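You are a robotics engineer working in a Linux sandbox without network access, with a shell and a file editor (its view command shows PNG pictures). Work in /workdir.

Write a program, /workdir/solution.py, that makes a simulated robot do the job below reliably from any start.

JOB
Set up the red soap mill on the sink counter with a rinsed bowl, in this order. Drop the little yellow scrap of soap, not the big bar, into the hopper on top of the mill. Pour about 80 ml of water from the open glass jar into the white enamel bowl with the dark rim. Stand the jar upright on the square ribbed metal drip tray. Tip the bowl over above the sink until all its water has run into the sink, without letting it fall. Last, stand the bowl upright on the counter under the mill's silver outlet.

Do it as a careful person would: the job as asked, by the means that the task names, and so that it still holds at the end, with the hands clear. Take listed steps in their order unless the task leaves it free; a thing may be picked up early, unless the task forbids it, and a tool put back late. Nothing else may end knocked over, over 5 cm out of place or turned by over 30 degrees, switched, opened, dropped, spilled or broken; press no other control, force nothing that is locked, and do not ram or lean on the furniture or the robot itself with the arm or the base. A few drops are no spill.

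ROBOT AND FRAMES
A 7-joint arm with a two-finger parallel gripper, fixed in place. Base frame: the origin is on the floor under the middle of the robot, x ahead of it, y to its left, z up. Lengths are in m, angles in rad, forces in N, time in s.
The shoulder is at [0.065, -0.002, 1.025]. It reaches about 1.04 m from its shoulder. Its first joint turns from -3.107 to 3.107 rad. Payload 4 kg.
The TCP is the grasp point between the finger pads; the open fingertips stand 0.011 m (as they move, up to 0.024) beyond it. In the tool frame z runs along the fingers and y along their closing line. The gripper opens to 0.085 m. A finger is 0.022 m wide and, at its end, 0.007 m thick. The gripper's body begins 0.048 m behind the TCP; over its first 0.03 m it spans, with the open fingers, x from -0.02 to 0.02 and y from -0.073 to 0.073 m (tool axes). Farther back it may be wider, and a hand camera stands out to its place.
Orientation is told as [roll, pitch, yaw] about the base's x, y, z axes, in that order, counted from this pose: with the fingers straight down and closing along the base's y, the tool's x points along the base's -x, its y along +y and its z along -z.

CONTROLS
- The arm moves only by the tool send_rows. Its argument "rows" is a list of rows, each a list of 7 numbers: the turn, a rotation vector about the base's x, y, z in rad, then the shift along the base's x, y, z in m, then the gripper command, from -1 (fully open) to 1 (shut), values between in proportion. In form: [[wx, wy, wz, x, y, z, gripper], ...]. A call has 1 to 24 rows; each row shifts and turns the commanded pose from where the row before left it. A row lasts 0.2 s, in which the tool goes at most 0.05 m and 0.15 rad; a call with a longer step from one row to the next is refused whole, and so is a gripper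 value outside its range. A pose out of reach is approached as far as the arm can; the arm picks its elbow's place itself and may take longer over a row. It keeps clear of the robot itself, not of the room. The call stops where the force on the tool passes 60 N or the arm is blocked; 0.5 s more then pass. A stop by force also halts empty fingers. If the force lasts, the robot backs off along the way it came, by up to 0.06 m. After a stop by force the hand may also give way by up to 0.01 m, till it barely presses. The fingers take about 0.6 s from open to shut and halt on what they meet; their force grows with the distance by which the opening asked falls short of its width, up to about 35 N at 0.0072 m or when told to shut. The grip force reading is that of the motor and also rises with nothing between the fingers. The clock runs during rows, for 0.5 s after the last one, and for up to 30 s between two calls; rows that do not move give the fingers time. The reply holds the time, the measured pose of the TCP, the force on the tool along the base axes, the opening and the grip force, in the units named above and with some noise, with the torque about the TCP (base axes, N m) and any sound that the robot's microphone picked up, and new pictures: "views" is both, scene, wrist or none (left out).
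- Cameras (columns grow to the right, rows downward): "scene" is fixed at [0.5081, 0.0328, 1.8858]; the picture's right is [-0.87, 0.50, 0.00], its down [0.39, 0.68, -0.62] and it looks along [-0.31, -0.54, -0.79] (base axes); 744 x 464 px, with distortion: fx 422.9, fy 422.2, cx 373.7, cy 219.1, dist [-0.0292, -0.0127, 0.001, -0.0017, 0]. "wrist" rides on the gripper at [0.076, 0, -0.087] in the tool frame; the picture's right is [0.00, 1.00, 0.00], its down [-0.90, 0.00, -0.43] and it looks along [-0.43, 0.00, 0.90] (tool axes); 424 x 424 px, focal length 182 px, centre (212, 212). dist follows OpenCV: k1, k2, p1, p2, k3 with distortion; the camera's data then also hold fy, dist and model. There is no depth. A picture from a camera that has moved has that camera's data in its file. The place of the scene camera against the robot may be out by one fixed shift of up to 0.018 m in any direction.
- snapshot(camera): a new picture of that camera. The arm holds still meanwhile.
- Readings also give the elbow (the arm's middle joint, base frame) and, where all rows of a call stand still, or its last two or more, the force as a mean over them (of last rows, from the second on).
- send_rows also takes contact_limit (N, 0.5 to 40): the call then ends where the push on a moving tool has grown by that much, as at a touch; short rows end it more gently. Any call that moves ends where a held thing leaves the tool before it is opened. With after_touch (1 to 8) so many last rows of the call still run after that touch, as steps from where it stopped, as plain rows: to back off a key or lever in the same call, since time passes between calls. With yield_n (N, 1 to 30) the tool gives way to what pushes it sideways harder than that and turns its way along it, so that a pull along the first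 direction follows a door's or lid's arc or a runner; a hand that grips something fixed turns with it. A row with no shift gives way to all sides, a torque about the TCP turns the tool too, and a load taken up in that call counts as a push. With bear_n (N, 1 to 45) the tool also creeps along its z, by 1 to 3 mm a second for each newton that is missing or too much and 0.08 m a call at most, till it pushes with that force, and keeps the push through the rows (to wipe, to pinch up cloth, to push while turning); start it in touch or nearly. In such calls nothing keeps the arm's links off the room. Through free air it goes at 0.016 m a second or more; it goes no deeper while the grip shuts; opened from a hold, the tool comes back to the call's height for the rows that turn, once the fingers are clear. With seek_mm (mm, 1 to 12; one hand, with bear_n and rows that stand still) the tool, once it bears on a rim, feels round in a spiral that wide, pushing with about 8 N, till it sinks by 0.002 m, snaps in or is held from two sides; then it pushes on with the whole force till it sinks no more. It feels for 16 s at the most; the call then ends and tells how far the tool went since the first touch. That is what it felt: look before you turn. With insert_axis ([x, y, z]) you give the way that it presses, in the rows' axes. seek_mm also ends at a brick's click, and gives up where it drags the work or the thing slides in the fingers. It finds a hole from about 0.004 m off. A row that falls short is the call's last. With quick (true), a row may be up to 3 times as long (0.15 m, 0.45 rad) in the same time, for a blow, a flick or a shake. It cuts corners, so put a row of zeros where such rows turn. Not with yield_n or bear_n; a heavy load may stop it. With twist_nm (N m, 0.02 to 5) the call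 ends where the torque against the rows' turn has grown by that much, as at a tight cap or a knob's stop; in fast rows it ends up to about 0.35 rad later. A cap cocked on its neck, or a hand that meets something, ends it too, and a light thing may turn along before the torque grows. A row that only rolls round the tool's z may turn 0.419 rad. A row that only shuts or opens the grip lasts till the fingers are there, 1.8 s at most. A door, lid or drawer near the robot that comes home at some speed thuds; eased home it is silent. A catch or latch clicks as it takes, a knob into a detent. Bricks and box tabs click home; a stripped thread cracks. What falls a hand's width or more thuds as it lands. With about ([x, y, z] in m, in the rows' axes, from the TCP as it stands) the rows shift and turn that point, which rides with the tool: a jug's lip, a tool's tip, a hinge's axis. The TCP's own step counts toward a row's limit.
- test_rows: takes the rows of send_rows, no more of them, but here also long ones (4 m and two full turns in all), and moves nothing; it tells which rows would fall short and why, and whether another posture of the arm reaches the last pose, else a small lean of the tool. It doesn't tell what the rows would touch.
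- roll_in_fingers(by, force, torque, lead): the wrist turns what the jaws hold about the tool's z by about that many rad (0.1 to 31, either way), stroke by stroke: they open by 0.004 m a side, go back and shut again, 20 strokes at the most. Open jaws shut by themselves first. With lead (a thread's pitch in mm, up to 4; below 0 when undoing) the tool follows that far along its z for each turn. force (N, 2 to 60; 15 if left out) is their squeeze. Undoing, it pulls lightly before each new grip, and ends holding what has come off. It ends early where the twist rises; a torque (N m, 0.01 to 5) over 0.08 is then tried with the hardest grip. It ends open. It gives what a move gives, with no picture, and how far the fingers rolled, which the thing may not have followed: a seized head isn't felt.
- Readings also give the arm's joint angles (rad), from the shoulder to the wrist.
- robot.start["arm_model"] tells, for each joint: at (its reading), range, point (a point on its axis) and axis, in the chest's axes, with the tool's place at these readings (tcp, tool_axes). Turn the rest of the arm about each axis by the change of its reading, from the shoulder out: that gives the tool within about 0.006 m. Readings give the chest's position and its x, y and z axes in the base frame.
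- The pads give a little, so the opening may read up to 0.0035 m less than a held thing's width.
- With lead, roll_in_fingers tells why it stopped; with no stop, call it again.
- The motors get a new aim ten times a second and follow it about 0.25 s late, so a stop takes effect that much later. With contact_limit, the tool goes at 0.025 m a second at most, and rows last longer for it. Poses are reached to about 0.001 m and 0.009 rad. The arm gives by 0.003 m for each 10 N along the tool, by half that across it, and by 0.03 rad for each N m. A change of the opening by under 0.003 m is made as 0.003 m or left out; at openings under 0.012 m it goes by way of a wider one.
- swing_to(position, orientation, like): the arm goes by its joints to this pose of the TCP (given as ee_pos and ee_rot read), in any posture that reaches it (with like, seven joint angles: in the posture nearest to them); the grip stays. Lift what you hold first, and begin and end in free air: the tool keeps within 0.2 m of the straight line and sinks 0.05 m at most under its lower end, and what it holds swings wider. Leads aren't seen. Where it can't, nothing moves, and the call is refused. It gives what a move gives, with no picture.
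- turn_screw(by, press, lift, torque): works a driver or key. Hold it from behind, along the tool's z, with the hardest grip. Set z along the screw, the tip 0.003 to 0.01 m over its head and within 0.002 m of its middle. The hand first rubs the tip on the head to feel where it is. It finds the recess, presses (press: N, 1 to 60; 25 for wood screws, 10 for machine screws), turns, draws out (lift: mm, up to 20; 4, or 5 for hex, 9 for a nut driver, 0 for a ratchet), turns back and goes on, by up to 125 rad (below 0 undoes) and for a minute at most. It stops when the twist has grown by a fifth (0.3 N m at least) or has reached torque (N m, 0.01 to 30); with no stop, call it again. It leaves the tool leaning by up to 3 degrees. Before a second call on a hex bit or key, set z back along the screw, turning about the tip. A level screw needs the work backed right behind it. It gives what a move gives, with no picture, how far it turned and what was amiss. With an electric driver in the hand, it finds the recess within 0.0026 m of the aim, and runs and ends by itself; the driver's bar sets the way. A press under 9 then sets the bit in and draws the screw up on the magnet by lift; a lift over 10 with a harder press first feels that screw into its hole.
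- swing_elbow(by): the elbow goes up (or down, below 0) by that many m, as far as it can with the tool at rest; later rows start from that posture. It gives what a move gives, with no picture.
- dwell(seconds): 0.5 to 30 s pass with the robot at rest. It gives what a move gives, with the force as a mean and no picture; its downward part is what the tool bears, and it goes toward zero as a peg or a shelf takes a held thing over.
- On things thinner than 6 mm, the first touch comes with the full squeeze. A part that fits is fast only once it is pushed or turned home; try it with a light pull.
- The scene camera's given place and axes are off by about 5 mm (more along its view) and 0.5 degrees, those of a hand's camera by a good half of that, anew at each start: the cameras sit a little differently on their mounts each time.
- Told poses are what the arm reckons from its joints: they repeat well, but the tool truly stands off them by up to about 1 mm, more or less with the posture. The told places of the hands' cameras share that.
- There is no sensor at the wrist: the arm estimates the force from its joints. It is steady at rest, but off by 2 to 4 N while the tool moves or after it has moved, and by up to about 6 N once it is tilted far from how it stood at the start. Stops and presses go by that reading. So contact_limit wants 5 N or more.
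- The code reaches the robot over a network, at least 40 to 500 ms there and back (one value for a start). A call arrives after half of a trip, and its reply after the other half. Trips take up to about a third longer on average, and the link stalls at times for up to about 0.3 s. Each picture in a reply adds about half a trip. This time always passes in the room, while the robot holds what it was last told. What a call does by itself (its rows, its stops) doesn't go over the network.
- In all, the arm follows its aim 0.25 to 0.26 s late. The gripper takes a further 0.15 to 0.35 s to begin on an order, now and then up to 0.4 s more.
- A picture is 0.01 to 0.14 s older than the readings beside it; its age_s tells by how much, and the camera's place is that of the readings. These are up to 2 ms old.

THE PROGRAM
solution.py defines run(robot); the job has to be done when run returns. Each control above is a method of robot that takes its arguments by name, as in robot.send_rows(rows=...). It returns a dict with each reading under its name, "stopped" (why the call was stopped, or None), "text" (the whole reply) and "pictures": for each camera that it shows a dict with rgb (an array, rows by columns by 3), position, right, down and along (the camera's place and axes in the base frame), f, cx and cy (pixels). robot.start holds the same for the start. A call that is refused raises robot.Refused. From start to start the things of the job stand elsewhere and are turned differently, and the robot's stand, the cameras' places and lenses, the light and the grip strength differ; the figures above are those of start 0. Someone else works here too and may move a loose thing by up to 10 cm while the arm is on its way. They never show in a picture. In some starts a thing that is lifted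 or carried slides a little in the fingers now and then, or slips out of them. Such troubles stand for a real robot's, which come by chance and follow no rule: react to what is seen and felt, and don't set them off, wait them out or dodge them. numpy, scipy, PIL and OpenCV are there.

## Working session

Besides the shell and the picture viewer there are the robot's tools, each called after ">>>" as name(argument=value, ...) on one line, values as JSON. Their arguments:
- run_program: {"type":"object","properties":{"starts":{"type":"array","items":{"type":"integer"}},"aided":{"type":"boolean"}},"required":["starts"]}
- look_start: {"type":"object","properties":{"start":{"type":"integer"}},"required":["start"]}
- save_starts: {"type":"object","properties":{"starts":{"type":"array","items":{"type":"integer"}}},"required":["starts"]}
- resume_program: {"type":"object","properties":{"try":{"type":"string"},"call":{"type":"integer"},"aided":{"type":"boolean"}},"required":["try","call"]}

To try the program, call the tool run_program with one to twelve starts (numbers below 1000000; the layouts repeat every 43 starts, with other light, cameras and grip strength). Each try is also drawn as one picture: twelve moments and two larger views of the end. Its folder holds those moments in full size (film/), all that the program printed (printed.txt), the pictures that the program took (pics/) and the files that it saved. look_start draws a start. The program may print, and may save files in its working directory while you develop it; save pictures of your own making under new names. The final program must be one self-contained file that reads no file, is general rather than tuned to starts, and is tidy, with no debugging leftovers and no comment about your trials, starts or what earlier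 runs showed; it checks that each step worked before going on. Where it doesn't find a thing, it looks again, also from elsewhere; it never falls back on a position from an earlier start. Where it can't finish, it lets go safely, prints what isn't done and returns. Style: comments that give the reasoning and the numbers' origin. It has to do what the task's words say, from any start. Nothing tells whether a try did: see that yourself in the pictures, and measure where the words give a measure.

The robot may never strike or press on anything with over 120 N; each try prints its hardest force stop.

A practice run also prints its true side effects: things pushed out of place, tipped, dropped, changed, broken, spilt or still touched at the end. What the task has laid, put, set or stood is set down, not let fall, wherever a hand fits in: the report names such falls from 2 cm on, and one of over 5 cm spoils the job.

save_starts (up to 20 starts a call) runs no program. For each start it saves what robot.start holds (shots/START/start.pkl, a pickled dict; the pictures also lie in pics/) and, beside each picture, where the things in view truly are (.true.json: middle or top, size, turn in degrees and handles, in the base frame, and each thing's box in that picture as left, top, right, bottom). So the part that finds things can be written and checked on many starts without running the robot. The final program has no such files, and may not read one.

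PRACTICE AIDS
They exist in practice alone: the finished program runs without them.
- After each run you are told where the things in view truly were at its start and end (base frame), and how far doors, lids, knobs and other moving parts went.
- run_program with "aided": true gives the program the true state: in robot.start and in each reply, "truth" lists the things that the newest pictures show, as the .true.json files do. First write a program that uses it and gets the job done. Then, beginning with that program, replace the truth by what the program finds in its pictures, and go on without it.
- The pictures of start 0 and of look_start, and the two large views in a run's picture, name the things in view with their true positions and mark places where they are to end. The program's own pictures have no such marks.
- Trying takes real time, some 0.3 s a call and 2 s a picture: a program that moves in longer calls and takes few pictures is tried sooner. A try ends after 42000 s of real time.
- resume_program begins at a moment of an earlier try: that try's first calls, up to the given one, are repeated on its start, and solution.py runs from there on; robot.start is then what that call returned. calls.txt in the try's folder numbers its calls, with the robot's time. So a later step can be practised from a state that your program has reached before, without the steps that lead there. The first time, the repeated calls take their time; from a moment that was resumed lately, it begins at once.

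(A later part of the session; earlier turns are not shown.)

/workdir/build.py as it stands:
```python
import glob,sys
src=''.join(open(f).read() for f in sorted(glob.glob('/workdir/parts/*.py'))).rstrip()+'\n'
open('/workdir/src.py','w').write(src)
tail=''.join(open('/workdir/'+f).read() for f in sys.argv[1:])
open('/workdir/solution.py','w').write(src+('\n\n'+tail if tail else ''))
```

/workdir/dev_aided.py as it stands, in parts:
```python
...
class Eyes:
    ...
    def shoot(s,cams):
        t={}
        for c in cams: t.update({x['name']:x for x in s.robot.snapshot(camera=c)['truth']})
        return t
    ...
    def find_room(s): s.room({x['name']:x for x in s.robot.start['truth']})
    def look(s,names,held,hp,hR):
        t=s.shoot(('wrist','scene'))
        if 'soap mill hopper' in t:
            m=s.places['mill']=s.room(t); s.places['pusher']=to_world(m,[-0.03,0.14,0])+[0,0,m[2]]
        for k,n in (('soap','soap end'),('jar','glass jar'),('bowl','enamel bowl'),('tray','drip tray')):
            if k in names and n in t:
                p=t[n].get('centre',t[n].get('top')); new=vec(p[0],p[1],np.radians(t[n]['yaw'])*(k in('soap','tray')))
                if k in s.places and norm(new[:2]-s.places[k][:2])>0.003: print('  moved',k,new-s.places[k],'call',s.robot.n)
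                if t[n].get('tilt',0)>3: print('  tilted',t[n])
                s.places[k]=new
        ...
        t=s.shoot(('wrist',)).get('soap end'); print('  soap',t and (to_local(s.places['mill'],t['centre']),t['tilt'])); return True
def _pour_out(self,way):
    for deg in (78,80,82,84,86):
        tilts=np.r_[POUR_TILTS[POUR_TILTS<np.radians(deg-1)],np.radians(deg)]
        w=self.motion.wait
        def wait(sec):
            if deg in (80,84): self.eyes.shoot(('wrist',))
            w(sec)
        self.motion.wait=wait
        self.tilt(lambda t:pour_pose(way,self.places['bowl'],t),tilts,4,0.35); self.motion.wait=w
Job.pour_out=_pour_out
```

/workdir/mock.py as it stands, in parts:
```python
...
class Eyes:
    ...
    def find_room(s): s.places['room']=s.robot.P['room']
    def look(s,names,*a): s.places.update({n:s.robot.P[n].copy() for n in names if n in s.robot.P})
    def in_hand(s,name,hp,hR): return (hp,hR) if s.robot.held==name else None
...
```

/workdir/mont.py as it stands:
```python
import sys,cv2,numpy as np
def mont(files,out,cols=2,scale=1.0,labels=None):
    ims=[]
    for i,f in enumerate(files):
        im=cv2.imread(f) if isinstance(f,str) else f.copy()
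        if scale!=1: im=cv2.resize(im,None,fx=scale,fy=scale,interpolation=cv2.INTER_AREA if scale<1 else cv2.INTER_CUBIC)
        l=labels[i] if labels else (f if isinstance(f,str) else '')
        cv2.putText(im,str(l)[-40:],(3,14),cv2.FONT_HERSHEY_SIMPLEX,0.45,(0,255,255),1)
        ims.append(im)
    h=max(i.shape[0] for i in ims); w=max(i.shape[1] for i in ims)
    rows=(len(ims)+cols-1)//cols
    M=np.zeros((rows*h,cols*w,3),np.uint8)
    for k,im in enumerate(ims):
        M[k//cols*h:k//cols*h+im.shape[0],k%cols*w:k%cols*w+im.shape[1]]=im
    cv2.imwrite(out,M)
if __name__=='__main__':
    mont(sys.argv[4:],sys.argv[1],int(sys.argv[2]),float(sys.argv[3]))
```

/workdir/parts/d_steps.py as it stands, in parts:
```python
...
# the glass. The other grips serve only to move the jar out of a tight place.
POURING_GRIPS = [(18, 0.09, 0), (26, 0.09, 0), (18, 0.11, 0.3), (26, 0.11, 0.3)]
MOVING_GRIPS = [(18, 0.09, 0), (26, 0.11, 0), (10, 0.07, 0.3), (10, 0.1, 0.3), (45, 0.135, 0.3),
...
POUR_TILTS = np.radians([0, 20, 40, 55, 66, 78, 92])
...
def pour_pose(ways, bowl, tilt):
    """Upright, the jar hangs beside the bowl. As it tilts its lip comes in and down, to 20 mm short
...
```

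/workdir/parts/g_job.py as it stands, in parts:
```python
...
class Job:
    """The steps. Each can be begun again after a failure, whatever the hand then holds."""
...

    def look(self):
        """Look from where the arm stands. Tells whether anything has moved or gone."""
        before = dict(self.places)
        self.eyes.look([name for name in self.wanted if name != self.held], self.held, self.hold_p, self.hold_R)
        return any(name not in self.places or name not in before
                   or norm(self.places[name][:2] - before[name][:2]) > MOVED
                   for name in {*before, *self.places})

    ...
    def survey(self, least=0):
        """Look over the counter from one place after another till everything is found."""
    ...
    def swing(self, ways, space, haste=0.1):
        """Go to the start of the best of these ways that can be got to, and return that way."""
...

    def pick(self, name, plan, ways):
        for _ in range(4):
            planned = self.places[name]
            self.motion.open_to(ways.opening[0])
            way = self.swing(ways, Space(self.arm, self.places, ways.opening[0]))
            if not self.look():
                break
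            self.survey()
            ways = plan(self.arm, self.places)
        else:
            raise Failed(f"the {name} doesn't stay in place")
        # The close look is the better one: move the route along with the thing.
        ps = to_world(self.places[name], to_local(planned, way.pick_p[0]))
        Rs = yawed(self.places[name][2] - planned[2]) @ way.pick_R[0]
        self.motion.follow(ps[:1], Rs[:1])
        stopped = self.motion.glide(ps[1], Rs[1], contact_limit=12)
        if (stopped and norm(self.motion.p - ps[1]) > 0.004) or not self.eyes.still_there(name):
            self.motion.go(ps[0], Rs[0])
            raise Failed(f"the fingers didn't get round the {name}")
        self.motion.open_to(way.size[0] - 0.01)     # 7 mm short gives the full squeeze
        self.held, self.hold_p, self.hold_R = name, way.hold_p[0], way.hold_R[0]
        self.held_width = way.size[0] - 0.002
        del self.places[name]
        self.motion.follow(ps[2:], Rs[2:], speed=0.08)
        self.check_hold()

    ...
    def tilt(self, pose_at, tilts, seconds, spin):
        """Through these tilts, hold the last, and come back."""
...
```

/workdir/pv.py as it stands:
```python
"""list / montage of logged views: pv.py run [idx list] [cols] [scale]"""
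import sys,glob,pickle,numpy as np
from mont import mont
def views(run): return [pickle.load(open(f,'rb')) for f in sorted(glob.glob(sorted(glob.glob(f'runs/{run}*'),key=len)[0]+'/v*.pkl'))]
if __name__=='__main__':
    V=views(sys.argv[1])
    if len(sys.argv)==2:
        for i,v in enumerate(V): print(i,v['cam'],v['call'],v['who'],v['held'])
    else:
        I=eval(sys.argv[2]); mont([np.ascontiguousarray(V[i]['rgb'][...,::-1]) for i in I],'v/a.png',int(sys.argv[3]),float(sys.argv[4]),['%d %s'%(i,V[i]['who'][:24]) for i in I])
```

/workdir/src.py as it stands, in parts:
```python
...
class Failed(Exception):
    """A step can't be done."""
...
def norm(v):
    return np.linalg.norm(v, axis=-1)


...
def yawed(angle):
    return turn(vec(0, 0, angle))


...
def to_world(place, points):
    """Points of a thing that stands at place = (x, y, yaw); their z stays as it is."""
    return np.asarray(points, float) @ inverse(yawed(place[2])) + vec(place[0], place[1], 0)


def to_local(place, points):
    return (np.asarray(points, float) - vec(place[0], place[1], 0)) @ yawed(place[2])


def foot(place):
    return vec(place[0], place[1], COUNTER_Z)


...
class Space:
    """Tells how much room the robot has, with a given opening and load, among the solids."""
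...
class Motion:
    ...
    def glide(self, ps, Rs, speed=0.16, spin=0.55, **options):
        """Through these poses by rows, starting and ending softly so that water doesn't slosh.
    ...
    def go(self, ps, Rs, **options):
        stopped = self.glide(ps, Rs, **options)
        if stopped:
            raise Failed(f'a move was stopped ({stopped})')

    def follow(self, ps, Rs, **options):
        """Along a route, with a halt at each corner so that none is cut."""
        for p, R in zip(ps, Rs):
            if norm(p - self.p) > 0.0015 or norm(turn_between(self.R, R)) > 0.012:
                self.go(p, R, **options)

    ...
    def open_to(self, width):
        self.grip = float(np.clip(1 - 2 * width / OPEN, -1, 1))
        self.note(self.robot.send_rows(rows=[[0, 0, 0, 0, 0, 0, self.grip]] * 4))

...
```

View /workdir/v/a.png

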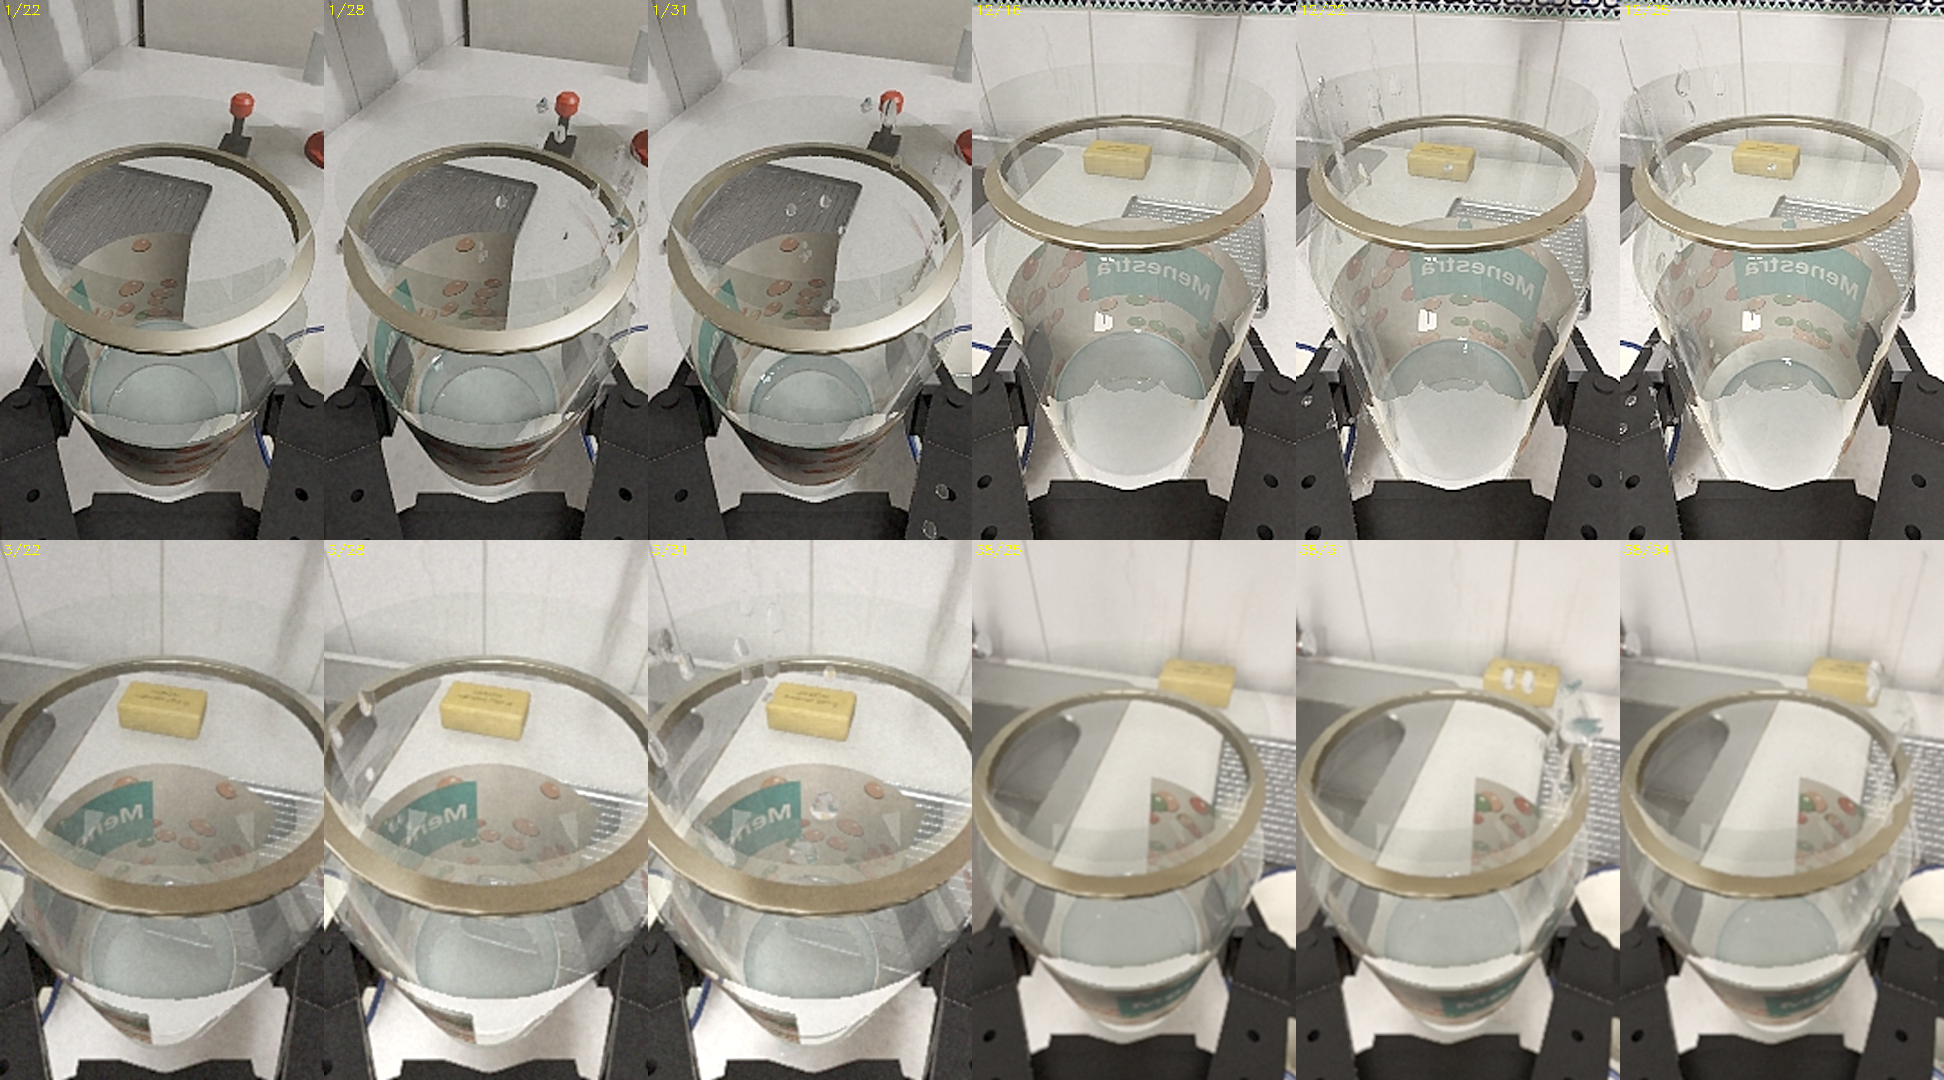

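```bash
cd /workdir && export OMP_NUM_THREADS=1 OPENBLAS_NUM_THREADS=1 && python3 - <<'E'
import re
def sub(f,a,b):
    s=open(f).read(); assert s.count(a)==1,(f,a,s.count(a)); open(f,'w').write(s.replace(a,b))
sub('parts/d_steps.py',"POURING_GRIPS = [(18, 0.09, 0), (26, 0.09, 0), (18, 0.11, 0.3), (26, 0.11, 0.3)]",
"POURING_GRIPS = [(18, 0.09, 0), (18, 0.1, 0), (10, 0.1, 0.1), (26, 0.09, 1), (26, 0.115, 1)]")
sub('parts/g_job.py','''    def look(self):
        """Look from where the arm stands. Tells whether anything has moved or gone."""
        before = dict(self.places)
        self.eyes.look([name for name in self.wanted if name != self.held], self.held, self.hold_p, self.hold_R)
''','''    def look(self, cameras=('wrist', 'scene')):
        """Look from where the arm stands. Tells whether anything has moved or gone."""
        before = dict(self.places)
        self.eyes.look(cameras, [name for name in self.wanted if name != self.held],
                       self.held, self.hold_p, self.hold_R)
''')
s=open('parts/g_job.py').read()
a=s.index("    def pick(self"); b=s.index("        self.motion.open_to(way.size[0] - 0.01)")
s=s[:a]+'''    def approach(self, p, R):
        """In to a grip by short steps, with a look after each. Tells whether the fingers got there
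        with all things still in place; if not, they have been drawn back."""
        start = self.motion.p
        for goal in np.linspace(start, p, int(norm(p - start) / 0.03) + 2)[1:]:
            stopped = self.motion.glide(goal, R, contact_limit=12)
            if self.look(['wrist']) or (stopped and norm(self.motion.p - p) > 0.004):
                self.motion.go(start, R, speed=0.08)
                self.look()
                return False
        return True

    def pick(self, name, plan, ways):
        for _ in range(4):
            planned = self.places[name]
            self.motion.open_to(ways.opening[0])
            way = self.swing(ways, Space(self.arm, self.places, ways.opening[0]))
            if not self.look():
                # The close look is the better one: move the route along with the thing.
                ps = to_world(self.places[name], to_local(planned, way.pick_p[0]))
                Rs = yawed(self.places[name][2] - planned[2]) @ way.pick_R[0]
                self.motion.follow(ps[:1], Rs[:1])
                if self.approach(ps[1], Rs[1]):
                    break
            self.survey()
            ways = plan(self.arm, self.places)
        else:
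            raise Failed(f"the fingers don't get round the {name}")
'''+s[b:]
open('parts/g_job.py','w').write(s)
sub('dev_aided.py',"def look(s,names,held,hp,hR):\n        t=s.shoot(('wrist','scene'))","def look(s,cams,names,held,hp,hR):\n        t=s.shoot(cams)")
sub('dev_aided.py',"new-s.places[k],'call',s.robot.n)","new-s.places[k],'call',s.robot.n,'tcp to old %.3f new %.3f'%(norm(s.motion.p-foot(s.places[k])),norm(s.motion.p-foot(new))))")
s=open('dev_aided.py').read(); s=s[:s.index('def _pour_out')]+'''def _pour_out(self,way):
    rng=np.random.default_rng(int(abs(self.places['bowl'][0])*1e4))
    degs=np.cumsum([rng.uniform(79,85),rng.uniform(2,4),0,rng.uniform(1,3)]).clip(0,91)
    print('  tilts',degs,'grip',np.degrees(np.arcsin(-self.motion.R[2,2])).round(),self.hold_p)
    for k,deg in enumerate(degs):
        tilts=np.r_[POUR_TILTS[POUR_TILTS<np.radians(deg-1)],np.radians(deg)]
        pose=lambda t:pour_pose(way,self.places['bowl'],t)
        if k==0:
            ps,Rs=(np.concatenate(a) for a in zip(*map(pose,tilts[:5]))); self.motion.go(ps,Rs); self.look(); self.motion.go(ps[::-1],Rs[::-1])
        self.tilt(pose,tilts,4,0.35)
Job.pour_out=_pour_out
'''
open('dev_aided.py','w').write(s)
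sub('mock.py',"def look(s,names,*a)","def look(s,cams,names,*a)")
E
python3 build.py dev_aided.py dev_log.py && python3 mock.py "[2,4,7,10]"
```

```text
 2  calls 166 swing 10 cpu 23 | All steps are done.
 4  calls 169 swing 11 cpu 20 | All steps are done.
 7  calls 162 swing 9 cpu 22 | All steps are done.
10  calls 165 swing 11 cpu 22 | All steps are done.
```

>>> run_program(starts=[2,4,6,7,8,10,11,13,14,23], aided=true)

```text
start 2: the program ran to its end; ended at 263 s after 132 calls; force stops 0; side effects: none; picture: runs/011_start2/film.png
truly, at the start (base frame, m): soap end middle [0.667, -0.098, 0.916], turned -158.0 degrees; soap mill hopper top [0.693, -0.014, 1.086], turned -45.0 degrees; glass jar middle [0.586, -0.016, 0.996], turned -135.0 degrees; enamel bowl middle [0.576, 0.192, 0.94], turned 56.0 degrees; drip tray top [0.668, 0.337, 0.911], turned -135.0 degrees; sink bowl middle [0.302, 0.613, 0.752], turned -45.0 degrees; mill catch spot top [0.631, 0.048, 0.91], turned -135.0 degrees; soap mill crank middle [0.705, -0.026, 1.045], turned to -0.0 degrees (shut 0.0, open 360.0); soap mill pusher middle [0.771, 0.106, 0.951], turned -45.0 degrees; dosing cup middle [0.88, -0.13, 0.948], turned -45.0 degrees
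truly, at the end (base frame, m): soap end middle [0.707, -0.019, 1.105], turned -31.0 degrees; soap mill hopper top [0.693, -0.014, 1.086], turned -45.0 degrees; glass jar middle [0.668, 0.338, 1.0], turned -165.0 degrees; enamel bowl middle [0.631, 0.048, 0.94], turned 46.0 degrees; drip tray top [0.668, 0.337, 0.911], turned -135.0 degrees; sink bowl middle [0.302, 0.613, 0.752], turned -45.0 degrees; mill catch spot top [0.631, 0.048, 0.91], turned -135.0 degrees; soap mill crank middle [0.705, -0.026, 1.045], turned to -0.0 degrees (shut 0.0, open 360.0); soap mill pusher middle [0.771, 0.106, 0.951], turned -45.0 degrees; ribbed drip tray middle [0.668, 0.337, 0.916], turned -135.0 degrees; top wash counter drawer middle [0.767, 0.048, 0.787], slid to 0.0 (shut 0.0, open 0.475); iron water filter tap middle [0.757, 0.346, 1.229], turned to 0.0 degrees (shut 0.0, open 90.0); conditioner dispenser plunger middle [0.916, 0.194, 1.178], slid to -0.0 (shut 0.0, open 0.022); dosing cup middle [0.88, -0.13, 0.948], turned -45.0 degrees; second wash counter drawer middle [0.767, 0.048, 0.641], slid to 0.0 (shut 0.0, open 0.475)
truly, parts that move: soap mill crank turns from 0 (shut) to 360 (open) degrees: -0 at the start, -0 to -0 on the way, -0 at the end; iron water filter tap turns from 0 (shut) to 90 (open) degrees: 0 at the start, 0 to 0 on the way, 0 at the end; conditioner dispenser plunger slides from 0 (shut) to 22 (open) mm: -0 at the start, -0 to -0 on the way, -0 at the end; top wash counter drawer slides from 0 (shut) to 475 (open) mm: 0 at the start, 0 to 0 on the way, 0 at the end; detergent dispenser plunger slides from 0 (shut) to 22 (open) mm: -0 at the start, -0 to -0 on the way, -0 at the end; second wash counter drawer slides from 0 (shut) to 475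 (open) mm: 0 at the start, 0 to 0 on the way, 0 at the end; tap lever turns from 0 (shut) to 40 (open) degrees: -0 at the start, -0 to -0 on the way, -0 at the end; tap spout turns from 0 (shut) to 60 (open) degrees: 0 at the start, 0 to 0 on the way, 0 at the end
  soap (array([0.0134, 0.0064, 1.105 ]), 122)
  tilts [82.9412 85.8116 85.8116 88.5909] grip 18.0 [-0.0951 -0.      0.0309]
  hold bowl call 108 err [ 5.  -0.6 -1. ] tilt 3 model 0.5 w 0.0065
All steps are done.
calls 132 pictures 49 t 262.4 cpu 28

start 4: the program ran to its end; ended at 280 s after 133 calls; force stops 0; side effects: none; picture: runs/011_start4/film.png
truly, at the start (base frame, m): soap end middle [0.531, 0.165, 0.916], turned -16.0 degrees; soap mill hopper top [0.728, 0.092, 1.086], turned -45.0 degrees; glass jar middle [0.683, 0.216, 0.996], turned -124.0 degrees; enamel bowl middle [0.52, 0.347, 0.94], turned -60.0 degrees; drip tray top [0.748, 0.397, 0.911], turned -135.0 degrees; sink bowl middle [0.337, 0.719, 0.752], turned -45.0 degrees; mill catch spot top [0.666, 0.154, 0.91], turned -135.0 degrees
truly, at the end (base frame, m): glass jar middle [0.709, 0.397, 1.0], turned -94.0 degrees; enamel bowl middle [0.666, 0.154, 0.94], turned -57.0 degrees; drip tray top [0.748, 0.397, 0.911], turned -135.0 degrees; sink bowl middle [0.337, 0.719, 0.752], turned -45.0 degrees; mill catch spot top [0.666, 0.154, 0.91], turned -135.0 degrees; soap mill pusher middle [0.806, 0.212, 0.951], turned -45.0 degrees; ribbed drip tray middle [0.748, 0.397, 0.916], turned -135.0 degrees; top wash counter drawer middle [0.803, 0.154, 0.787], slid to 0.0 (shut 0.0, open 0.475); iron water filter tap middle [0.793, 0.452, 1.229], turned to 0.0 degrees (shut 0.0, open 90.0); conditioner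 dispenser plunger middle [0.951, 0.301, 1.178], slid to -0.0 (shut 0.0, open 0.022)
truly, parts that move: iron water filter tap turns from 0 (shut) to 90 (open) degrees: 0 at the start, 0 to 0 on the way, 0 at the end; conditioner dispenser plunger slides from 0 (shut) to 22 (open) mm: -0 at the start, -0 to -0 on the way, -0 at the end; soap mill crank turns from 0 (shut) to 360 (open) degrees: -0 at the start, -0 to -0 on the way, 0 at the end; top wash counter drawer slides from 0 (shut) to 475 (open) mm: 0 at the start, 0 to 0 on the way, 0 at the end; detergent dispenser plunger slides from 0 (shut) to 22 (open) mm: -0 at the start, -0 to -0 on the way, -0 at the end; second wash counter drawer slides from 0 (shut) to 475 (open) mm: 0 at the start, 0 to 0 on the way, 0 at the end; tap lever turns from 0 (shut) to 40 (open) degrees: -0 at the start, -0 to -0 on the way, -0 at the end; tap spout turns from 0 (shut) to 60 (open) degrees: 0 at the start, 0 to 0 on the way, 0 at the end
  soap (array([0.0021, 0.0049, 1.091 ]), 11)
  tilts [80.7066 83.1079 83.1079 85.7488] grip 18.0 [-0.0951 -0.      0.0309]
  hold bowl call 109 err [ 4.  -0.7 -1.2] tilt 3 model 0.2 w 0.0064
All steps are done.
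calls 133 pictures 49 t 279.2 cpu 26

start 6: the program ran to its end; ended at 315 s after 160 calls; force stops 0; side effects: none; picture: runs/011_start6/film.png
truly, at the start (base frame, m): soap end middle [0.518, 0.168, 0.916], turned 47.0 degrees; soap mill hopper top [0.658, -0.049, 1.086], turned -45.0 degrees; glass jar middle [0.676, 0.04, 0.996], turned -44.0 degrees; enamel bowl middle [0.393, 0.081, 0.94], turned -158.0 degrees; drip tray top [0.677, 0.256, 0.911], turned -135.0 degrees; sink bowl middle [0.266, 0.577, 0.752], turned -45.0 degrees; mill catch spot top [0.595, 0.013, 0.91], turned -135.0 degrees; soap mill crank middle [0.67, -0.061, 1.045], turned to -0.0 degrees (shut 0.0, open 360.0); soap mill pusher middle [0.735, 0.071, 0.951], turned -45.0 degrees; top wash counter drawer middle [0.732, 0.013, 0.787], slid to 0.0 (shut 0.0, open 0.475)
truly, at the end (base frame, m): soap end middle [0.661, -0.05, 1.092], turned -65.0 degrees; soap mill hopper top [0.658, -0.049, 1.086], turned -45.0 degrees; glass jar middle [0.676, 0.255, 1.0], turned -15.0 degrees; enamel bowl middle [0.595, 0.013, 0.94], turned -138.0 degrees; sink bowl middle [0.266, 0.577, 0.752], turned -45.0 degrees; mill catch spot top [0.595, 0.013, 0.91], turned -135.0 degrees; soap mill crank middle [0.67, -0.061, 1.045], turned to -0.0 degrees (shut 0.0, open 360.0); soap mill pusher middle [0.735, 0.071, 0.951], turned -45.0 degrees; ribbed drip tray middle [0.677, 0.256, 0.916], turned -135.0 degrees; iron water filter tap middle [0.722, 0.311, 1.229], turned to 0.0 degrees (shut 0.0, open 90.0); conditioner dispenser plunger middle [0.88, 0.159, 1.178], slid to -0.0 (shut 0.0, open 0.022)
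truly, parts that move: soap mill crank turns from 0 (shut) to 360 (open) degrees: -0 at the start, -0 to -0 on the way, -0 at the end; top wash counter drawer slides from 0 (shut) to 475 (open) mm: 0 at the start, 0 to 0 on the way, 0 at the end; iron water filter tap turns from 0 (shut) to 90 (open) degrees: 0 at the start, 0 to 0 on the way, 0 at the end; conditioner dispenser plunger slides from 0 (shut) to 22 (open) mm: -0 at the start, -0 to -0 on the way, -0 at the end; detergent dispenser plunger slides from 0 (shut) to 22 (open) mm: -0 at the start, -0 to -0 on the way, -0 at the end; tap spout turns from 0 (shut) to 60 (open) degrees: 0 at the start, 0 to 0 on the way, 0 at the end; tap lever turns from 0 (shut) to 40 (open) degrees: -0 at the start, -0 to -0 on the way, -0 at the end
  soap (array([0.0028, 0.0014, 1.092 ]), 11)
  STOP 59 pour>take>set_down>glide stopped in row 9: the force on the tool changed by as much as was asked; the commanded pose now lies on the row's line, as far along as the tool got [-2.5, -1.3, -1.3]
  tilts [82.1726 85.0183 85.0183 87.975 ] grip 10.0 [-0.0985 -0.      0.0174]
  hold bowl call 136 err [-4.6 -1.1 -1.2] tilt 3 model 0.1 w 0.0063
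  STOP 156 stand_bowl>set_down>glide stopped in row 8: the force on the tool changed by as much as was asked; the commanded pose now lies on the row's line, as far along as the tool got [-2.5, 1.4, 2.7]
All steps are done.
calls 160 pictures 60 t 314.1 cpu 36

start 7: the program ran to its end; ended at 275 s after 130 calls; force stops 0; side effects: spilled 4 ml or g; something was spilt; picture: runs/011_start7/film.png
truly, at the start (base frame, m): soap end middle [0.811, -0.138, 0.916], turned -75.0 degrees; soap mill hopper top [0.764, -0.014, 1.086], turned -45.0 degrees; glass jar middle [0.62, 0.043, 0.996], turned 168.0 degrees; enamel bowl middle [0.539, 0.144, 0.94], turned -145.0 degrees; drip tray top [0.804, 0.271, 0.911], turned -135.0 degrees; sink bowl middle [0.372, 0.613, 0.752], turned -45.0 degrees; mill catch spot top [0.701, 0.048, 0.91], turned -135.0 degrees; soap mill crank middle [0.776, -0.026, 1.045], turned to -0.0 degrees (shut 0.0, open 360.0); soap mill pusher middle [0.841, 0.106, 0.951], turned -45.0 degrees; ribbed drip tray middle [0.804, 0.271, 0.916], turned -135.0 degrees; iron water filter tap middle [0.828, 0.346, 1.229], turned to 0.0 degrees (shut 0.0, open 90.0)
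truly, at the end (base frame, m): soap mill hopper top [0.764, -0.014, 1.086], turned -45.0 degrees; glass jar middle [0.805, 0.271, 1.0], turned -132.0 degrees; enamel bowl middle [0.702, 0.048, 0.94], turned -121.0 degrees; drip tray top [0.804, 0.271, 0.911], turned -135.0 degrees; sink bowl middle [0.372, 0.613, 0.752], turned -45.0 degrees; mill catch spot top [0.701, 0.048, 0.91], turned -135.0 degrees; soap mill crank middle [0.776, -0.026, 1.045], turned to 0.0 degrees (shut 0.0, open 360.0); soap mill pusher middle [0.841, 0.106, 0.951], turned -45.0 degrees; ribbed drip tray middle [0.804, 0.271, 0.916], turned -135.0 degrees; top wash counter drawer middle [0.838, 0.048, 0.787], slid to 0.0 (shut 0.0, open 0.475); iron water filter tap middle [0.828, 0.346, 1.229], turned to 0.0 degrees (shut 0.0, open 90.0); conditioner dispenser plunger middle [0.986, 0.194, 1.178], slid to -0.0 (shut 0.0, open 0.022); laundry soap bar middle [0.832, 0.483, 0.927], turned -45.0 degrees
truly, parts that move: soap mill crank turns from 0 (shut) to 360 (open) degrees: -0 at the start, -0 to -0 on the way, 0 at the end; iron water filter tap turns from 0 (shut) to 90 (open) degrees: 0 at the start, 0 to 0 on the way, 0 at the end; conditioner dispenser plunger slides from 0 (shut) to 22 (open) mm: -0 at the start, -0 to -0 on the way, -0 at the end; top wash counter drawer slides from 0 (shut) to 475 (open) mm: 0 at the start, 0 to 0 on the way, 0 at the end; detergent dispenser plunger slides from 0 (shut) to 22 (open) mm: -0 at the start, -0 to -0 on the way, -0 at the end; second wash counter drawer slides from 0 (shut) to 475 (open) mm: 0 at the start, 0 to 0 on the way, 0 at the end; tap spout turns from 0 (shut) to 60 (open) degrees: 0 at the start, 0 to 0 on the way, 0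 at the end; tap lever turns from 0 (shut) to 40 (open) degrees: -0 at the start, -0 to -0 on the way, -0 at the end
  soap (array([0.0042, 0.0028, 1.091 ]), 11)
  tilts [79.2446 81.8584 81.8584 82.8606] grip 26.0 [-0.1034 -0.      0.0504]
All steps are done.
calls 130 pictures 49 t 274.4 cpu 27

start 8: the program ran to its end; ended at 284 s after 135 calls; force stops 0; side effects: spilled 5 ml or g; something was spilt; picture: runs/011_start8/film.png
truly, at the start (base frame, m): soap end middle [0.028, -0.588, 0.916], turned -177.0 degrees; soap mill hopper top [0.057, -0.693, 1.086], turned -135.0 degrees; glass jar middle [0.204, -0.38, 0.996], turned 175.0 degrees; enamel bowl middle [0.327, -0.477, 0.94], turned 89.0 degrees; drip tray top [0.415, -0.712, 0.911], turned 135.0 degrees; sink bowl middle [0.683, -0.302, 0.752], turned -135.0 degrees; mill catch spot top [0.119, -0.631, 0.91], turned 135.0 degrees
truly, at the end (base frame, m): glass jar middle [0.415, -0.712, 1.0], turned -155.0 degrees; enamel bowl middle [0.118, -0.63, 0.94], turned 63.0 degrees; drip tray top [0.415, -0.712, 0.911], turned 135.0 degrees; sink bowl middle [0.683, -0.302, 0.752], turned -135.0 degrees; mill catch spot top [0.119, -0.631, 0.91], turned 135.0 degrees; soap mill pusher middle [0.177, -0.771, 0.951], turned -135.0 degrees; ribbed drip tray middle [0.415, -0.712, 0.916], turned 135.0 degrees; iron water filter tap middle [0.417, -0.757, 1.229], turned to 0.0 degrees (shut 0.0, open 90.0); conditioner dispenser plunger middle [0.265, -0.916, 1.178], slid to -0.0 (shut 0.0, open 0.022); dosing cup middle [-0.052, -0.924, 0.948], turned -135.0 degrees
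truly, parts that move: tap spout turns from 0 (shut) to 60 (open) degrees: 0 at the start, 0 to 0 on the way, 0 at the end; iron water filter tap turns from 0 (shut) to 90 (open) degrees: 0 at the start, 0 to 0 on the way, 0 at the end; conditioner dispenser plunger slides from 0 (shut) to 22 (open) mm: -0 at the start, -0 to -0 on the way, -0 at the end; soap mill crank turns from 0 (shut) to 360 (open) degrees: -0 at the start, -0 to -0 on the way, -0 at the end; detergent dispenser plunger slides from 0 (shut) to 22 (open) mm: -0 at the start, -0 to -0 on the way, -0 at the end; top wash counter drawer slides from 0 (shut) to 475 (open) mm: 0 at the start, 0 to 0 on the way, 0 at the end; second wash counter drawer slides from 0 (shut) to 475 (open) mm: 0 at the start, 0 to 0 on the way, 0 at the end; tap lever turns from 0 (shut) to 40 (open) degrees: -0 at the start, -0 to -0 on the way, -0 at the end
  soap (array([-0.0064,  0.0049,  1.105 ]), 88)
  tilts [79.8856 83.5919 83.5919 85.3075] grip 18.0 [-0.0856 -0.      0.0278]
All steps are done.
calls 135 pictures 49 t 283.1 cpu 29

start 10: the program ran to its end; ended at 291 s after 132 calls; force stops 0; side effects: none; picture: runs/011_start10/film.png
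truly, at the start (base frame, m): soap end middle [0.697, -0.167, 0.916], turned -153.0 degrees; soap mill hopper top [0.728, -0.049, 1.086], turned -45.0 degrees; glass jar middle [0.641, 0.059, 0.996], turned -108.0 degrees; enamel bowl middle [0.489, 0.25, 0.94], turned -69.0 degrees; drip tray top [0.763, 0.241, 0.911], turned -135.0 degrees; sink bowl middle [0.337, 0.577, 0.752], turned -45.0 degrees; mill catch spot top [0.666, 0.013, 0.91], turned -135.0 degrees; soap mill crank middle [0.74, -0.061, 1.045], turned to -0.0 degrees (shut 0.0, open 360.0); soap mill pusher middle [0.806, 0.071, 0.951], turned -45.0 degrees; ribbed drip tray middle [0.763, 0.241, 0.916], turned -135.0 degrees; iron water filter tap middle [0.793, 0.311, 1.229], turned to 0.0 degrees (shut 0.0, open 90.0)
truly, at the end (base frame, m): soap mill hopper top [0.728, -0.049, 1.086], turned -45.0 degrees; glass jar middle [0.764, 0.241, 1.0], turned -48.0 degrees; enamel bowl middle [0.666, 0.013, 0.94], turned -45.0 degrees; drip tray top [0.763, 0.241, 0.911], turned -135.0 degrees; sink bowl middle [0.337, 0.577, 0.752], turned -45.0 degrees; mill catch spot top [0.666, 0.013, 0.91], turned -135.0 degrees; soap mill crank middle [0.74, -0.061, 1.045], turned to 0.0 degrees (shut 0.0, open 360.0); soap mill pusher middle [0.806, 0.071, 0.951], turned -45.0 degrees; ribbed drip tray middle [0.763, 0.241, 0.916], turned -135.0 degrees; top wash counter drawer middle [0.803, 0.013, 0.787], slid to 0.0 (shut 0.0, open 0.475); iron water filter tap middle [0.793, 0.311, 1.229], turned to 0.0 degrees (shut 0.0, open 90.0); conditioner dispenser plunger middle [0.951, 0.159, 1.178], slid to -0.0 (shut 0.0, open 0.022); laundry soap bar middle [0.791, 0.453, 0.927], turned -45.0 degrees
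truly, parts that move: soap mill crank turns from 0 (shut) to 360 (open) degrees: -0 at the start, -0 to -0 on the way, 0 at the end; iron water filter tap turns from 0 (shut) to 90 (open) degrees: 0 at the start, 0 to 0 on the way, 0 at the end; conditioner dispenser plunger slides from 0 (shut) to 22 (open) mm: -0 at the start, -0 to -0 on the way, -0 at the end; top wash counter drawer slides from 0 (shut) to 475 (open) mm: 0 at the start, 0 to 0 on the way, 0 at the end; detergent dispenser plunger slides from 0 (shut) to 22 (open) mm: -0 at the start, -0 to -0 on the way, -0 at the end; second wash counter drawer slides from 0 (shut) to 475 (open) mm: 0 at the start, 0 to 0 on the way, 0 at the end; tap spout turns from 0 (shut) to 60 (open) degrees: 0 at the start, 0 to 0 on the way, 0 at the end; tap lever turns from 0 (shut) to 40 (open) degrees: -0 at the start, -0 to -0 on the way, -0 at the end
  soap (array([0.0085, 0.0057, 1.091 ]), 11)
  tilts [81.7999 84.8114 84.8114 87.5601] grip 18.0 [-0.0951 -0.      0.0309]
All steps are done.
calls 132 pictures 49 t 290.4 cpu 27

start 11: the program ran to its end; ended at 267 s after 131 calls; force stops 0; side effects: none; picture: runs/011_start11/film.png
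truly, at the start (base frame, m): soap end middle [0.106, -0.512, 0.916], turned 130.0 degrees; soap mill hopper top [0.021, -0.728, 1.086], turned -135.0 degrees; glass jar middle [0.187, -0.687, 0.996], turned 99.0 degrees; enamel bowl middle [0.303, -0.515, 0.94], turned 110.0 degrees; drip tray top [0.371, -0.704, 0.911], turned 135.0 degrees; sink bowl middle [0.648, -0.337, 0.752], turned -135.0 degrees; mill catch spot top [0.083, -0.666, 0.91], turned 135.0 degrees; sponge middle [0.763, 0.084, 0.926]; sponge middle [0.835, 0.156, 0.926]; kettle switch middle [0.931, -0.064, 0.948], turned to 0.0 degrees (shut 0.0, open 14.0)
truly, at the end (base frame, m): soap end middle [0.025, -0.734, 1.091], turned 45.0 degrees; soap mill hopper top [0.021, -0.728, 1.086], turned -135.0 degrees; glass jar middle [0.372, -0.704, 1.0], turned 160.0 degrees; enamel bowl middle [0.083, -0.666, 0.94], turned 83.0 degrees; drip tray top [0.371, -0.704, 0.911], turned 135.0 degrees; sink bowl middle [0.648, -0.337, 0.752], turned -135.0 degrees; mill catch spot top [0.083, -0.666, 0.91], turned 135.0 degrees; soap mill crank middle [0.009, -0.74, 1.045], turned to 0.0 degrees (shut 0.0, open 360.0); soap mill pusher middle [0.141, -0.806, 0.951], turned -135.0 degrees; ribbed drip tray middle [0.371, -0.704, 0.916], turned 135.0 degrees; top wash counter drawer middle [0.083, -0.803, 0.787], slid to 0.0 (shut 0.0, open 0.475); iron water filter tap middle [0.381, -0.793, 1.229], turned to 0.0 degrees (shut 0.0, open 90.0); conditioner dispenser plunger middle [0.23, -0.951, 1.178], slid to -0.0 (shut 0.0, open 0.022); dosing cup middle [-0.095, -0.916, 0.948], turned -135.0 degrees
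truly, parts that move: kettle switch turns from 0 (shut) to 14 (open) degrees: 0 at the start, 0 to 0 on the way, 0 at the end; tap spout turns from 0 (shut) to 60 (open) degrees: 0 at the start, 0 to 0 on the way, 0 at the end; tap lever turns from 0 (shut) to 40 (open) degrees: -0 at the start, -0 to -0 on the way, -0 at the end; iron water filter tap turns from 0 (shut) to 90 (open) degrees: 0 at the start, 0 to 0 on the way, 0 at the end; soap mill crank turns from 0 (shut) to 360 (open) degrees: -0 at the start, -0 to -0 on the way, 0 at the end; conditioner dispenser plunger slides from 0 (shut) to 22 (open) mm: -0 at the start, -0 to -0 on the way, -0 at the end; top wash counter drawer slides from 0 (shut) to 475 (open) mm: 0 at the start, 0 to 0 on the way, 0 at the end; second wash counter drawer slides from 0 (shut) to 475 (open) mm: 0 at the start, 0 to 0 on the way, 0 at the end
  soap (array([0.0014, 0.0071, 1.091 ]), 11)
  tilts [81.9977 85.689  85.689  87.4003] grip 18.0 [-0.0951 -0.      0.0309]
All steps are done.
calls 131 pictures 49 t 266.1 cpu 29

start 13: the program ran to its end; ended at 277 s after 149 calls; force stops 0; side effects: none; picture: runs/011_start13/film.png
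truly, at the start (base frame, m): soap end middle [0.139, -0.536, 0.916], turned -85.0 degrees; soap mill hopper top [0.021, -0.658, 1.086], turned -135.0 degrees; glass jar middle [0.295, -0.467, 0.996], turned -10.0 degrees; enamel bowl middle [0.178, -0.378, 0.94], turned 21.0 degrees; drip tray top [0.333, -0.671, 0.911], turned 135.0 degrees; sink bowl middle [0.648, -0.266, 0.752], turned -135.0 degrees; mill catch spot top [0.083, -0.595, 0.91], turned 135.0 degrees
truly, at the end (base frame, m): soap end middle [0.028, -0.643, 1.106], turned -113.0 degrees; soap mill hopper top [0.021, -0.658, 1.086], turned -135.0 degrees; glass jar middle [0.333, -0.672, 1.0], turned 20.0 degrees; enamel bowl middle [0.083, -0.596, 0.94], turned 36.0 degrees; drip tray top [0.333, -0.671, 0.911], turned 135.0 degrees; sink bowl middle [0.648, -0.266, 0.752], turned -135.0 degrees; mill catch spot top [0.083, -0.595, 0.91], turned 135.0 degrees; soap mill crank middle [0.009, -0.67, 1.045], turned to 0.0 degrees (shut 0.0, open 360.0); soap mill pusher middle [0.141, -0.735, 0.951], turned -135.0 degrees; ribbed drip tray middle [0.333, -0.671, 0.916], turned 135.0 degrees; top wash counter drawer middle [0.083, -0.732, 0.787], slid to 0.0 (shut 0.0, open 0.475); iron water filter tap middle [0.381, -0.722, 1.229], turned to 0.0 degrees (shut 0.0, open 90.0); conditioner dispenser plunger middle [0.23, -0.88, 1.178], slid to -0.0 (shut 0.0, open 0.022)
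truly, parts that move: tap spout turns from 0 (shut) to 60 (open) degrees: 0 at the start, 0 to 0 on the way, 0 at the end; iron water filter tap turns from 0 (shut) to 90 (open) degrees: 0 at the start, 0 to 0 on the way, 0 at the end; soap mill crank turns from 0 (shut) to 360 (open) degrees: -0 at the start, -0 to -0 on the way, 0 at the end; conditioner dispenser plunger slides from 0 (shut) to 22 (open) mm: -0 at the start, -0 to -0 on the way, -0 at the end; top wash counter drawer slides from 0 (shut) to 475 (open) mm: 0 at the start, 0 to 0 on the way, 0 at the end; detergent dispenser plunger slides from 0 (shut) to 22 (open) mm: -0 at the start, -0 to -0 on the way, -0 at the end; second wash counter drawer slides from 0 (shut) to 475 (open) mm: 0 at the start, 0 to 0 on the way, 0 at the end; tap lever turns from 0 (shut) to 40 (open) degrees: -0 at the start, -0 to -0 on the way, -0 at the end
  moved soap [ 0.    -0.052  0.   ] call 16 tcp to old 0.056 new 0.089
  REFUSED 36 swing_to drop_soap>swing>swing>swing_leg it found no way there; nothing moved
  REFUSED 38 swing_to drop_soap>swing>swing>swing_leg it found no way there; nothing moved
  soap (array([-0.0156, -0.0057,  1.106 ]), 113)
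  tilts [83.9525 86.4885 86.4885 87.7493] grip 10.0 [-0.0985 -0.      0.0174]
  hold bowl call 125 err [ 4.1 -0.4 -0.7] tilt 3 model 0.1 w 0.0063
All steps are done.
calls 149 pictures 55 t 277.2 cpu 28

start 14: the program ran to its end; ended at 275 s after 131 calls; force stops 0; side effects: none; picture: runs/011_start14/film.png
truly, at the start (base frame, m): soap end middle [0.469, -0.681, 0.916], turned -79.0 degrees; soap mill hopper top [0.53, -0.55, 1.086], turned -90.0 degrees; glass jar middle [0.588, -0.357, 0.996], turned -177.0 degrees; enamel bowl middle [0.444, -0.277, 0.94], turned 71.0 degrees; drip tray top [0.76, -0.37, 0.911], turned -180.0 degrees; sink bowl middle [0.696, 0.17, 0.752], turned -90.0 degrees; mill catch spot top [0.53, -0.462, 0.91], turned -180.0 degrees
truly, at the end (base frame, m): glass jar middle [0.761, -0.372, 1.0], turned -117.0 degrees; enamel bowl middle [0.528, -0.462, 0.94], turned 70.0 degrees; drip tray top [0.76, -0.37, 0.911], turned 180.0 degrees; sink bowl middle [0.696, 0.17, 0.752], turned -90.0 degrees; mill catch spot top [0.53, -0.462, 0.91], turned -180.0 degrees; soap mill pusher middle [0.67, -0.52, 0.951], turned -90.0 degrees; ribbed drip tray middle [0.76, -0.37, 0.916], turned 180.0 degrees; iron water filter tap middle [0.83, -0.341, 1.229], turned to 0.0 degrees (shut 0.0, open 90.0); conditioner dispenser plunger middle [0.835, -0.56, 1.178], slid to -0.0 (shut 0.0, open 0.022); laundry soap bar middle [0.93, -0.24, 0.927], turned -90.0 degrees
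truly, parts that move: iron water filter tap turns from 0 (shut) to 90 (open) degrees: 0 at the start, 0 to 0 on the way, 0 at the end; soap mill crank turns from 0 (shut) to 360 (open) degrees: -0 at the start, -0 to -0 on the way, 0 at the end; conditioner dispenser plunger slides from 0 (shut) to 22 (open) mm: -0 at the start, -0 to -0 on the way, -0 at the end; detergent dispenser plunger slides from 0 (shut) to 22 (open) mm: -0 at the start, -0 to -0 on the way, -0 at the end; tap spout turns from 0 (shut) to 60 (open) degrees: 0 at the start, 0 to 0 on the way, 0 at the end; tap lever turns from 0 (shut) to 40 (open) degrees: -0 at the start, -0 to -0 on the way, -0 at the end
  hold soap call 24 err [ 3.3 -0.4  3.7] tilt 0 model 0.3 w 0.0262
  soap (array([0.   , 0.008, 1.091]), 11)
  tilts [79.9755 82.1607 82.1607 84.5563] grip 18.0 [-0.0856 -0.      0.0278]
  hold bowl call 107 err [ 4.4 -0.6 -0. ] tilt 3 model 0.3 w 0.0064
All steps are done.
calls 131 pictures 49 t 274.1 cpu 22

start 23: the program ran to its end; ended at 291 s after 168 calls; force stops 0; side effects: none; picture: runs/011_start23/film.png
truly, at the start (base frame, m): soap end middle [0.403, 0.404, 0.916], turned -23.0 degrees; soap mill hopper top [0.516, 0.163, 1.086], turned -45.0 degrees; glass jar middle [0.622, 0.17, 0.996], turned -157.0 degrees; enamel bowl middle [0.264, 0.288, 0.94], turned -16.0 degrees; drip tray top [0.555, 0.449, 0.911], turned -135.0 degrees; sink bowl middle [0.125, 0.789, 0.752], turned -45.0 degrees; mill catch spot top [0.454, 0.225, 0.91], turned -135.0 degrees; soap mill crank middle [0.528, 0.151, 1.045], turned to -0.0 degrees (shut 0.0, open 360.0); soap mill pusher middle [0.594, 0.283, 0.951], turned -45.0 degrees; dosing cup middle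 [0.767, -0.018, 0.948], turned -45.0 degrees; conditioner dispenser plunger middle [0.739, 0.371, 1.178], slid to -0.0 (shut 0.0, open 0.022); detergent dispenser plunger middle [0.873, 0.237, 1.178], slid to -0.0 (shut 0.0, open 0.022); ribbed drip tray middle [0.555, 0.449, 0.916], turned -135.0 degrees
truly, at the end (base frame, m): glass jar middle [0.555, 0.45, 1.0], turned 129.0 degrees; enamel bowl middle [0.454, 0.224, 0.94], turned 32.0 degrees; drip tray top [0.555, 0.449, 0.911], turned -135.0 degrees; sink bowl middle [0.125, 0.789, 0.752], turned -45.0 degrees; mill catch spot top [0.454, 0.225, 0.91], turned -135.0 degrees; soap mill pusher middle [0.594, 0.283, 0.951], turned -45.0 degrees; ribbed drip tray middle [0.555, 0.449, 0.916], turned -135.0 degrees; iron water filter tap middle [0.58, 0.523, 1.229], turned to 0.0 degrees (shut 0.0, open 90.0); conditioner dispenser plunger middle [0.739, 0.371, 1.178], slid to -0.0 (shut 0.0, open 0.022); laundry soap bar middle [0.583, 0.661, 0.927], turned -45.0 degrees
truly, parts that move: soap mill crank turns from 0 (shut) to 360 (open) degrees: -0 at the start, -0 to -0 on the way, -0 at the end; conditioner dispenser plunger slides from 0 (shut) to 22 (open) mm: -0 at the start, -0 to -0 on the way, -0 at the end; detergent dispenser plunger slides from 0 (shut) to 22 (open) mm: -0 at the start, -0 to -0 on the way, -0 at the end; iron water filter tap turns from 0 (shut) to 90 (open) degrees: 0 at the start, 0 to 0 on the way, 0 at the end; tap spout turns from 0 (shut) to 60 (open) degrees: 0 at the start, 0 to 0 on the way, 0 at the end; tap lever turns from 0 (shut) to 40 (open) degrees: -0 at the start, -0 to -0 on the way, -0 at the end
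  moved soap [ 0.018 -0.06   0.   ] call 17 tcp to old 0.054 new 0.083
  soap (array([ 0.0014, -0.0014,  1.092 ]), 10)
  tilts [84.0418 86.1942 86.1942 89.0067] grip 18.0 [-0.0951 -0.      0.0309]
  hold bowl call 144 err [ 4.  -1.8 -0.9] tilt 2 model 0.1 w 0.0045
  STOP 164 stand_bowl>set_down>glide stopped in row 8: the force on the tool changed by as much as was asked; the commanded pose now lies on the row's line, as far along as the tool got [-1.5, 0.4, 1.0]
All steps are done.
calls 168 pictures 65 t 291.0 cpu 23
```

```bash
cd /workdir
ls runs/011_start7 runs/011_start7/film; export OMP_NUM_THREADS=1 OPENBLAS_NUM_THREADS=1; python3 pv.py 011_start7 | sed -n 20,49p
```

```text
runs/011_start7:
calls.txt
film
film.png
log.pkl
pics
printed.txt
solution.py
start.pkl
v000.pkl
v001.pkl
v002.pkl
v003.pkl
v004.pkl
v005.pkl
v006.pkl
v007.pkl
v008.pkl
v009.pkl
v010.pkl
v011.pkl
v012.pkl
v013.pkl
v014.pkl
v015.pkl
v016.pkl
v017.pkl
v018.pkl
v019.pkl
v020.pkl
v021.pkl
v022.pkl
v023.pkl
v024.pkl
v025.pkl
v026.pkl
v027.pkl
v028.pkl
v029.pkl
v030.pkl
v031.pkl
v032.pkl
v033.pkl
v034.pkl
v035.pkl
v036.pkl
v037.pkl
v038.pkl
v039.pkl
v040.pkl
v041.pkl
v042.pkl
v043.pkl
v044.pkl
v045.pkl
v046.pkl
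v047.pkl
v048.pkl

runs/011_start7/film:
00_0s.png
01_14s.png
02_34s.png
03_47s.png
04_74s.png
05_89s.png
06_122s.png
07_153s.png
08_182s.png
09_211s.png
10_263s.png
11_275s.png
19 wrist 48 pour>take>pick>check_hold>in_hand>shoot jar
20 wrist 52 pour>carry>check_hold>in_hand>shoot jar
21 wrist 53 pour>carry>look>look>shoot jar
22 scene 54 pour>carry>look>look>shoot jar
23 wrist 56 pour>_pour_out>look>look>shoot jar
24 scene 57 pour>_pour_out>look>look>shoot jar
25 wrist 63 pour>_pour_out>tilt>check_hold>in_hand>shoot jar
26 wrist 68 pour>_pour_out>tilt>check_hold>in_hand>shoot jar
27 wrist 73 pour>_pour_out>tilt>check_hold>in_hand>shoot jar
28 wrist 78 pour>_pour_out>tilt>check_hold>in_hand>shoot jar
29 wrist 83 stand_jar>set_down>carry>check_hold>in_hand>shoot jar
30 wrist 84 stand_jar>set_down>carry>look>look>shoot jar
31 scene 85 stand_jar>set_down>carry>look>look>shoot jar
32 wrist 90 stand_jar>set_down>look>look>shoot None
33 scene 91 stand_jar>set_down>look>look>shoot None
34 wrist 95 tip_bowl>take>pick>look>look>shoot None
35 scene 96 tip_bowl>take>pick>look>look>shoot None
36 wrist 98 tip_bowl>take>pick>approach>look>look>shoot None
37 wrist 100 tip_bowl>take>pick>approach>look>look>shoot None
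38 wrist 102 tip_bowl>take>pick>approach>look>look>shoot None
39 wrist 106 tip_bowl>take>pick>check_hold>in_hand>shoot bowl
40 wrist 110 tip_bowl>carry>check_hold>in_hand>shoot bowl
41 wrist 111 tip_bowl>carry>look>look>shoot bowl
42 scene 112 tip_bowl>carry>look>look>shoot bowl
43 wrist 118 tip_bowl>tilt>check_hold>in_hand>shoot bowl
44 wrist 122 stand_bowl>set_down>carry>check_hold>in_hand>shoot bowl
45 wrist 123 stand_bowl>set_down>carry>look>look>shoot bowl
46 scene 124 stand_bowl>set_down>carry>look>look>shoot bowl
47 wrist 129 stand_bowl>set_down>look>look>shoot None
48 scene 130 stand_bowl>set_down>look>look>shoot None
```

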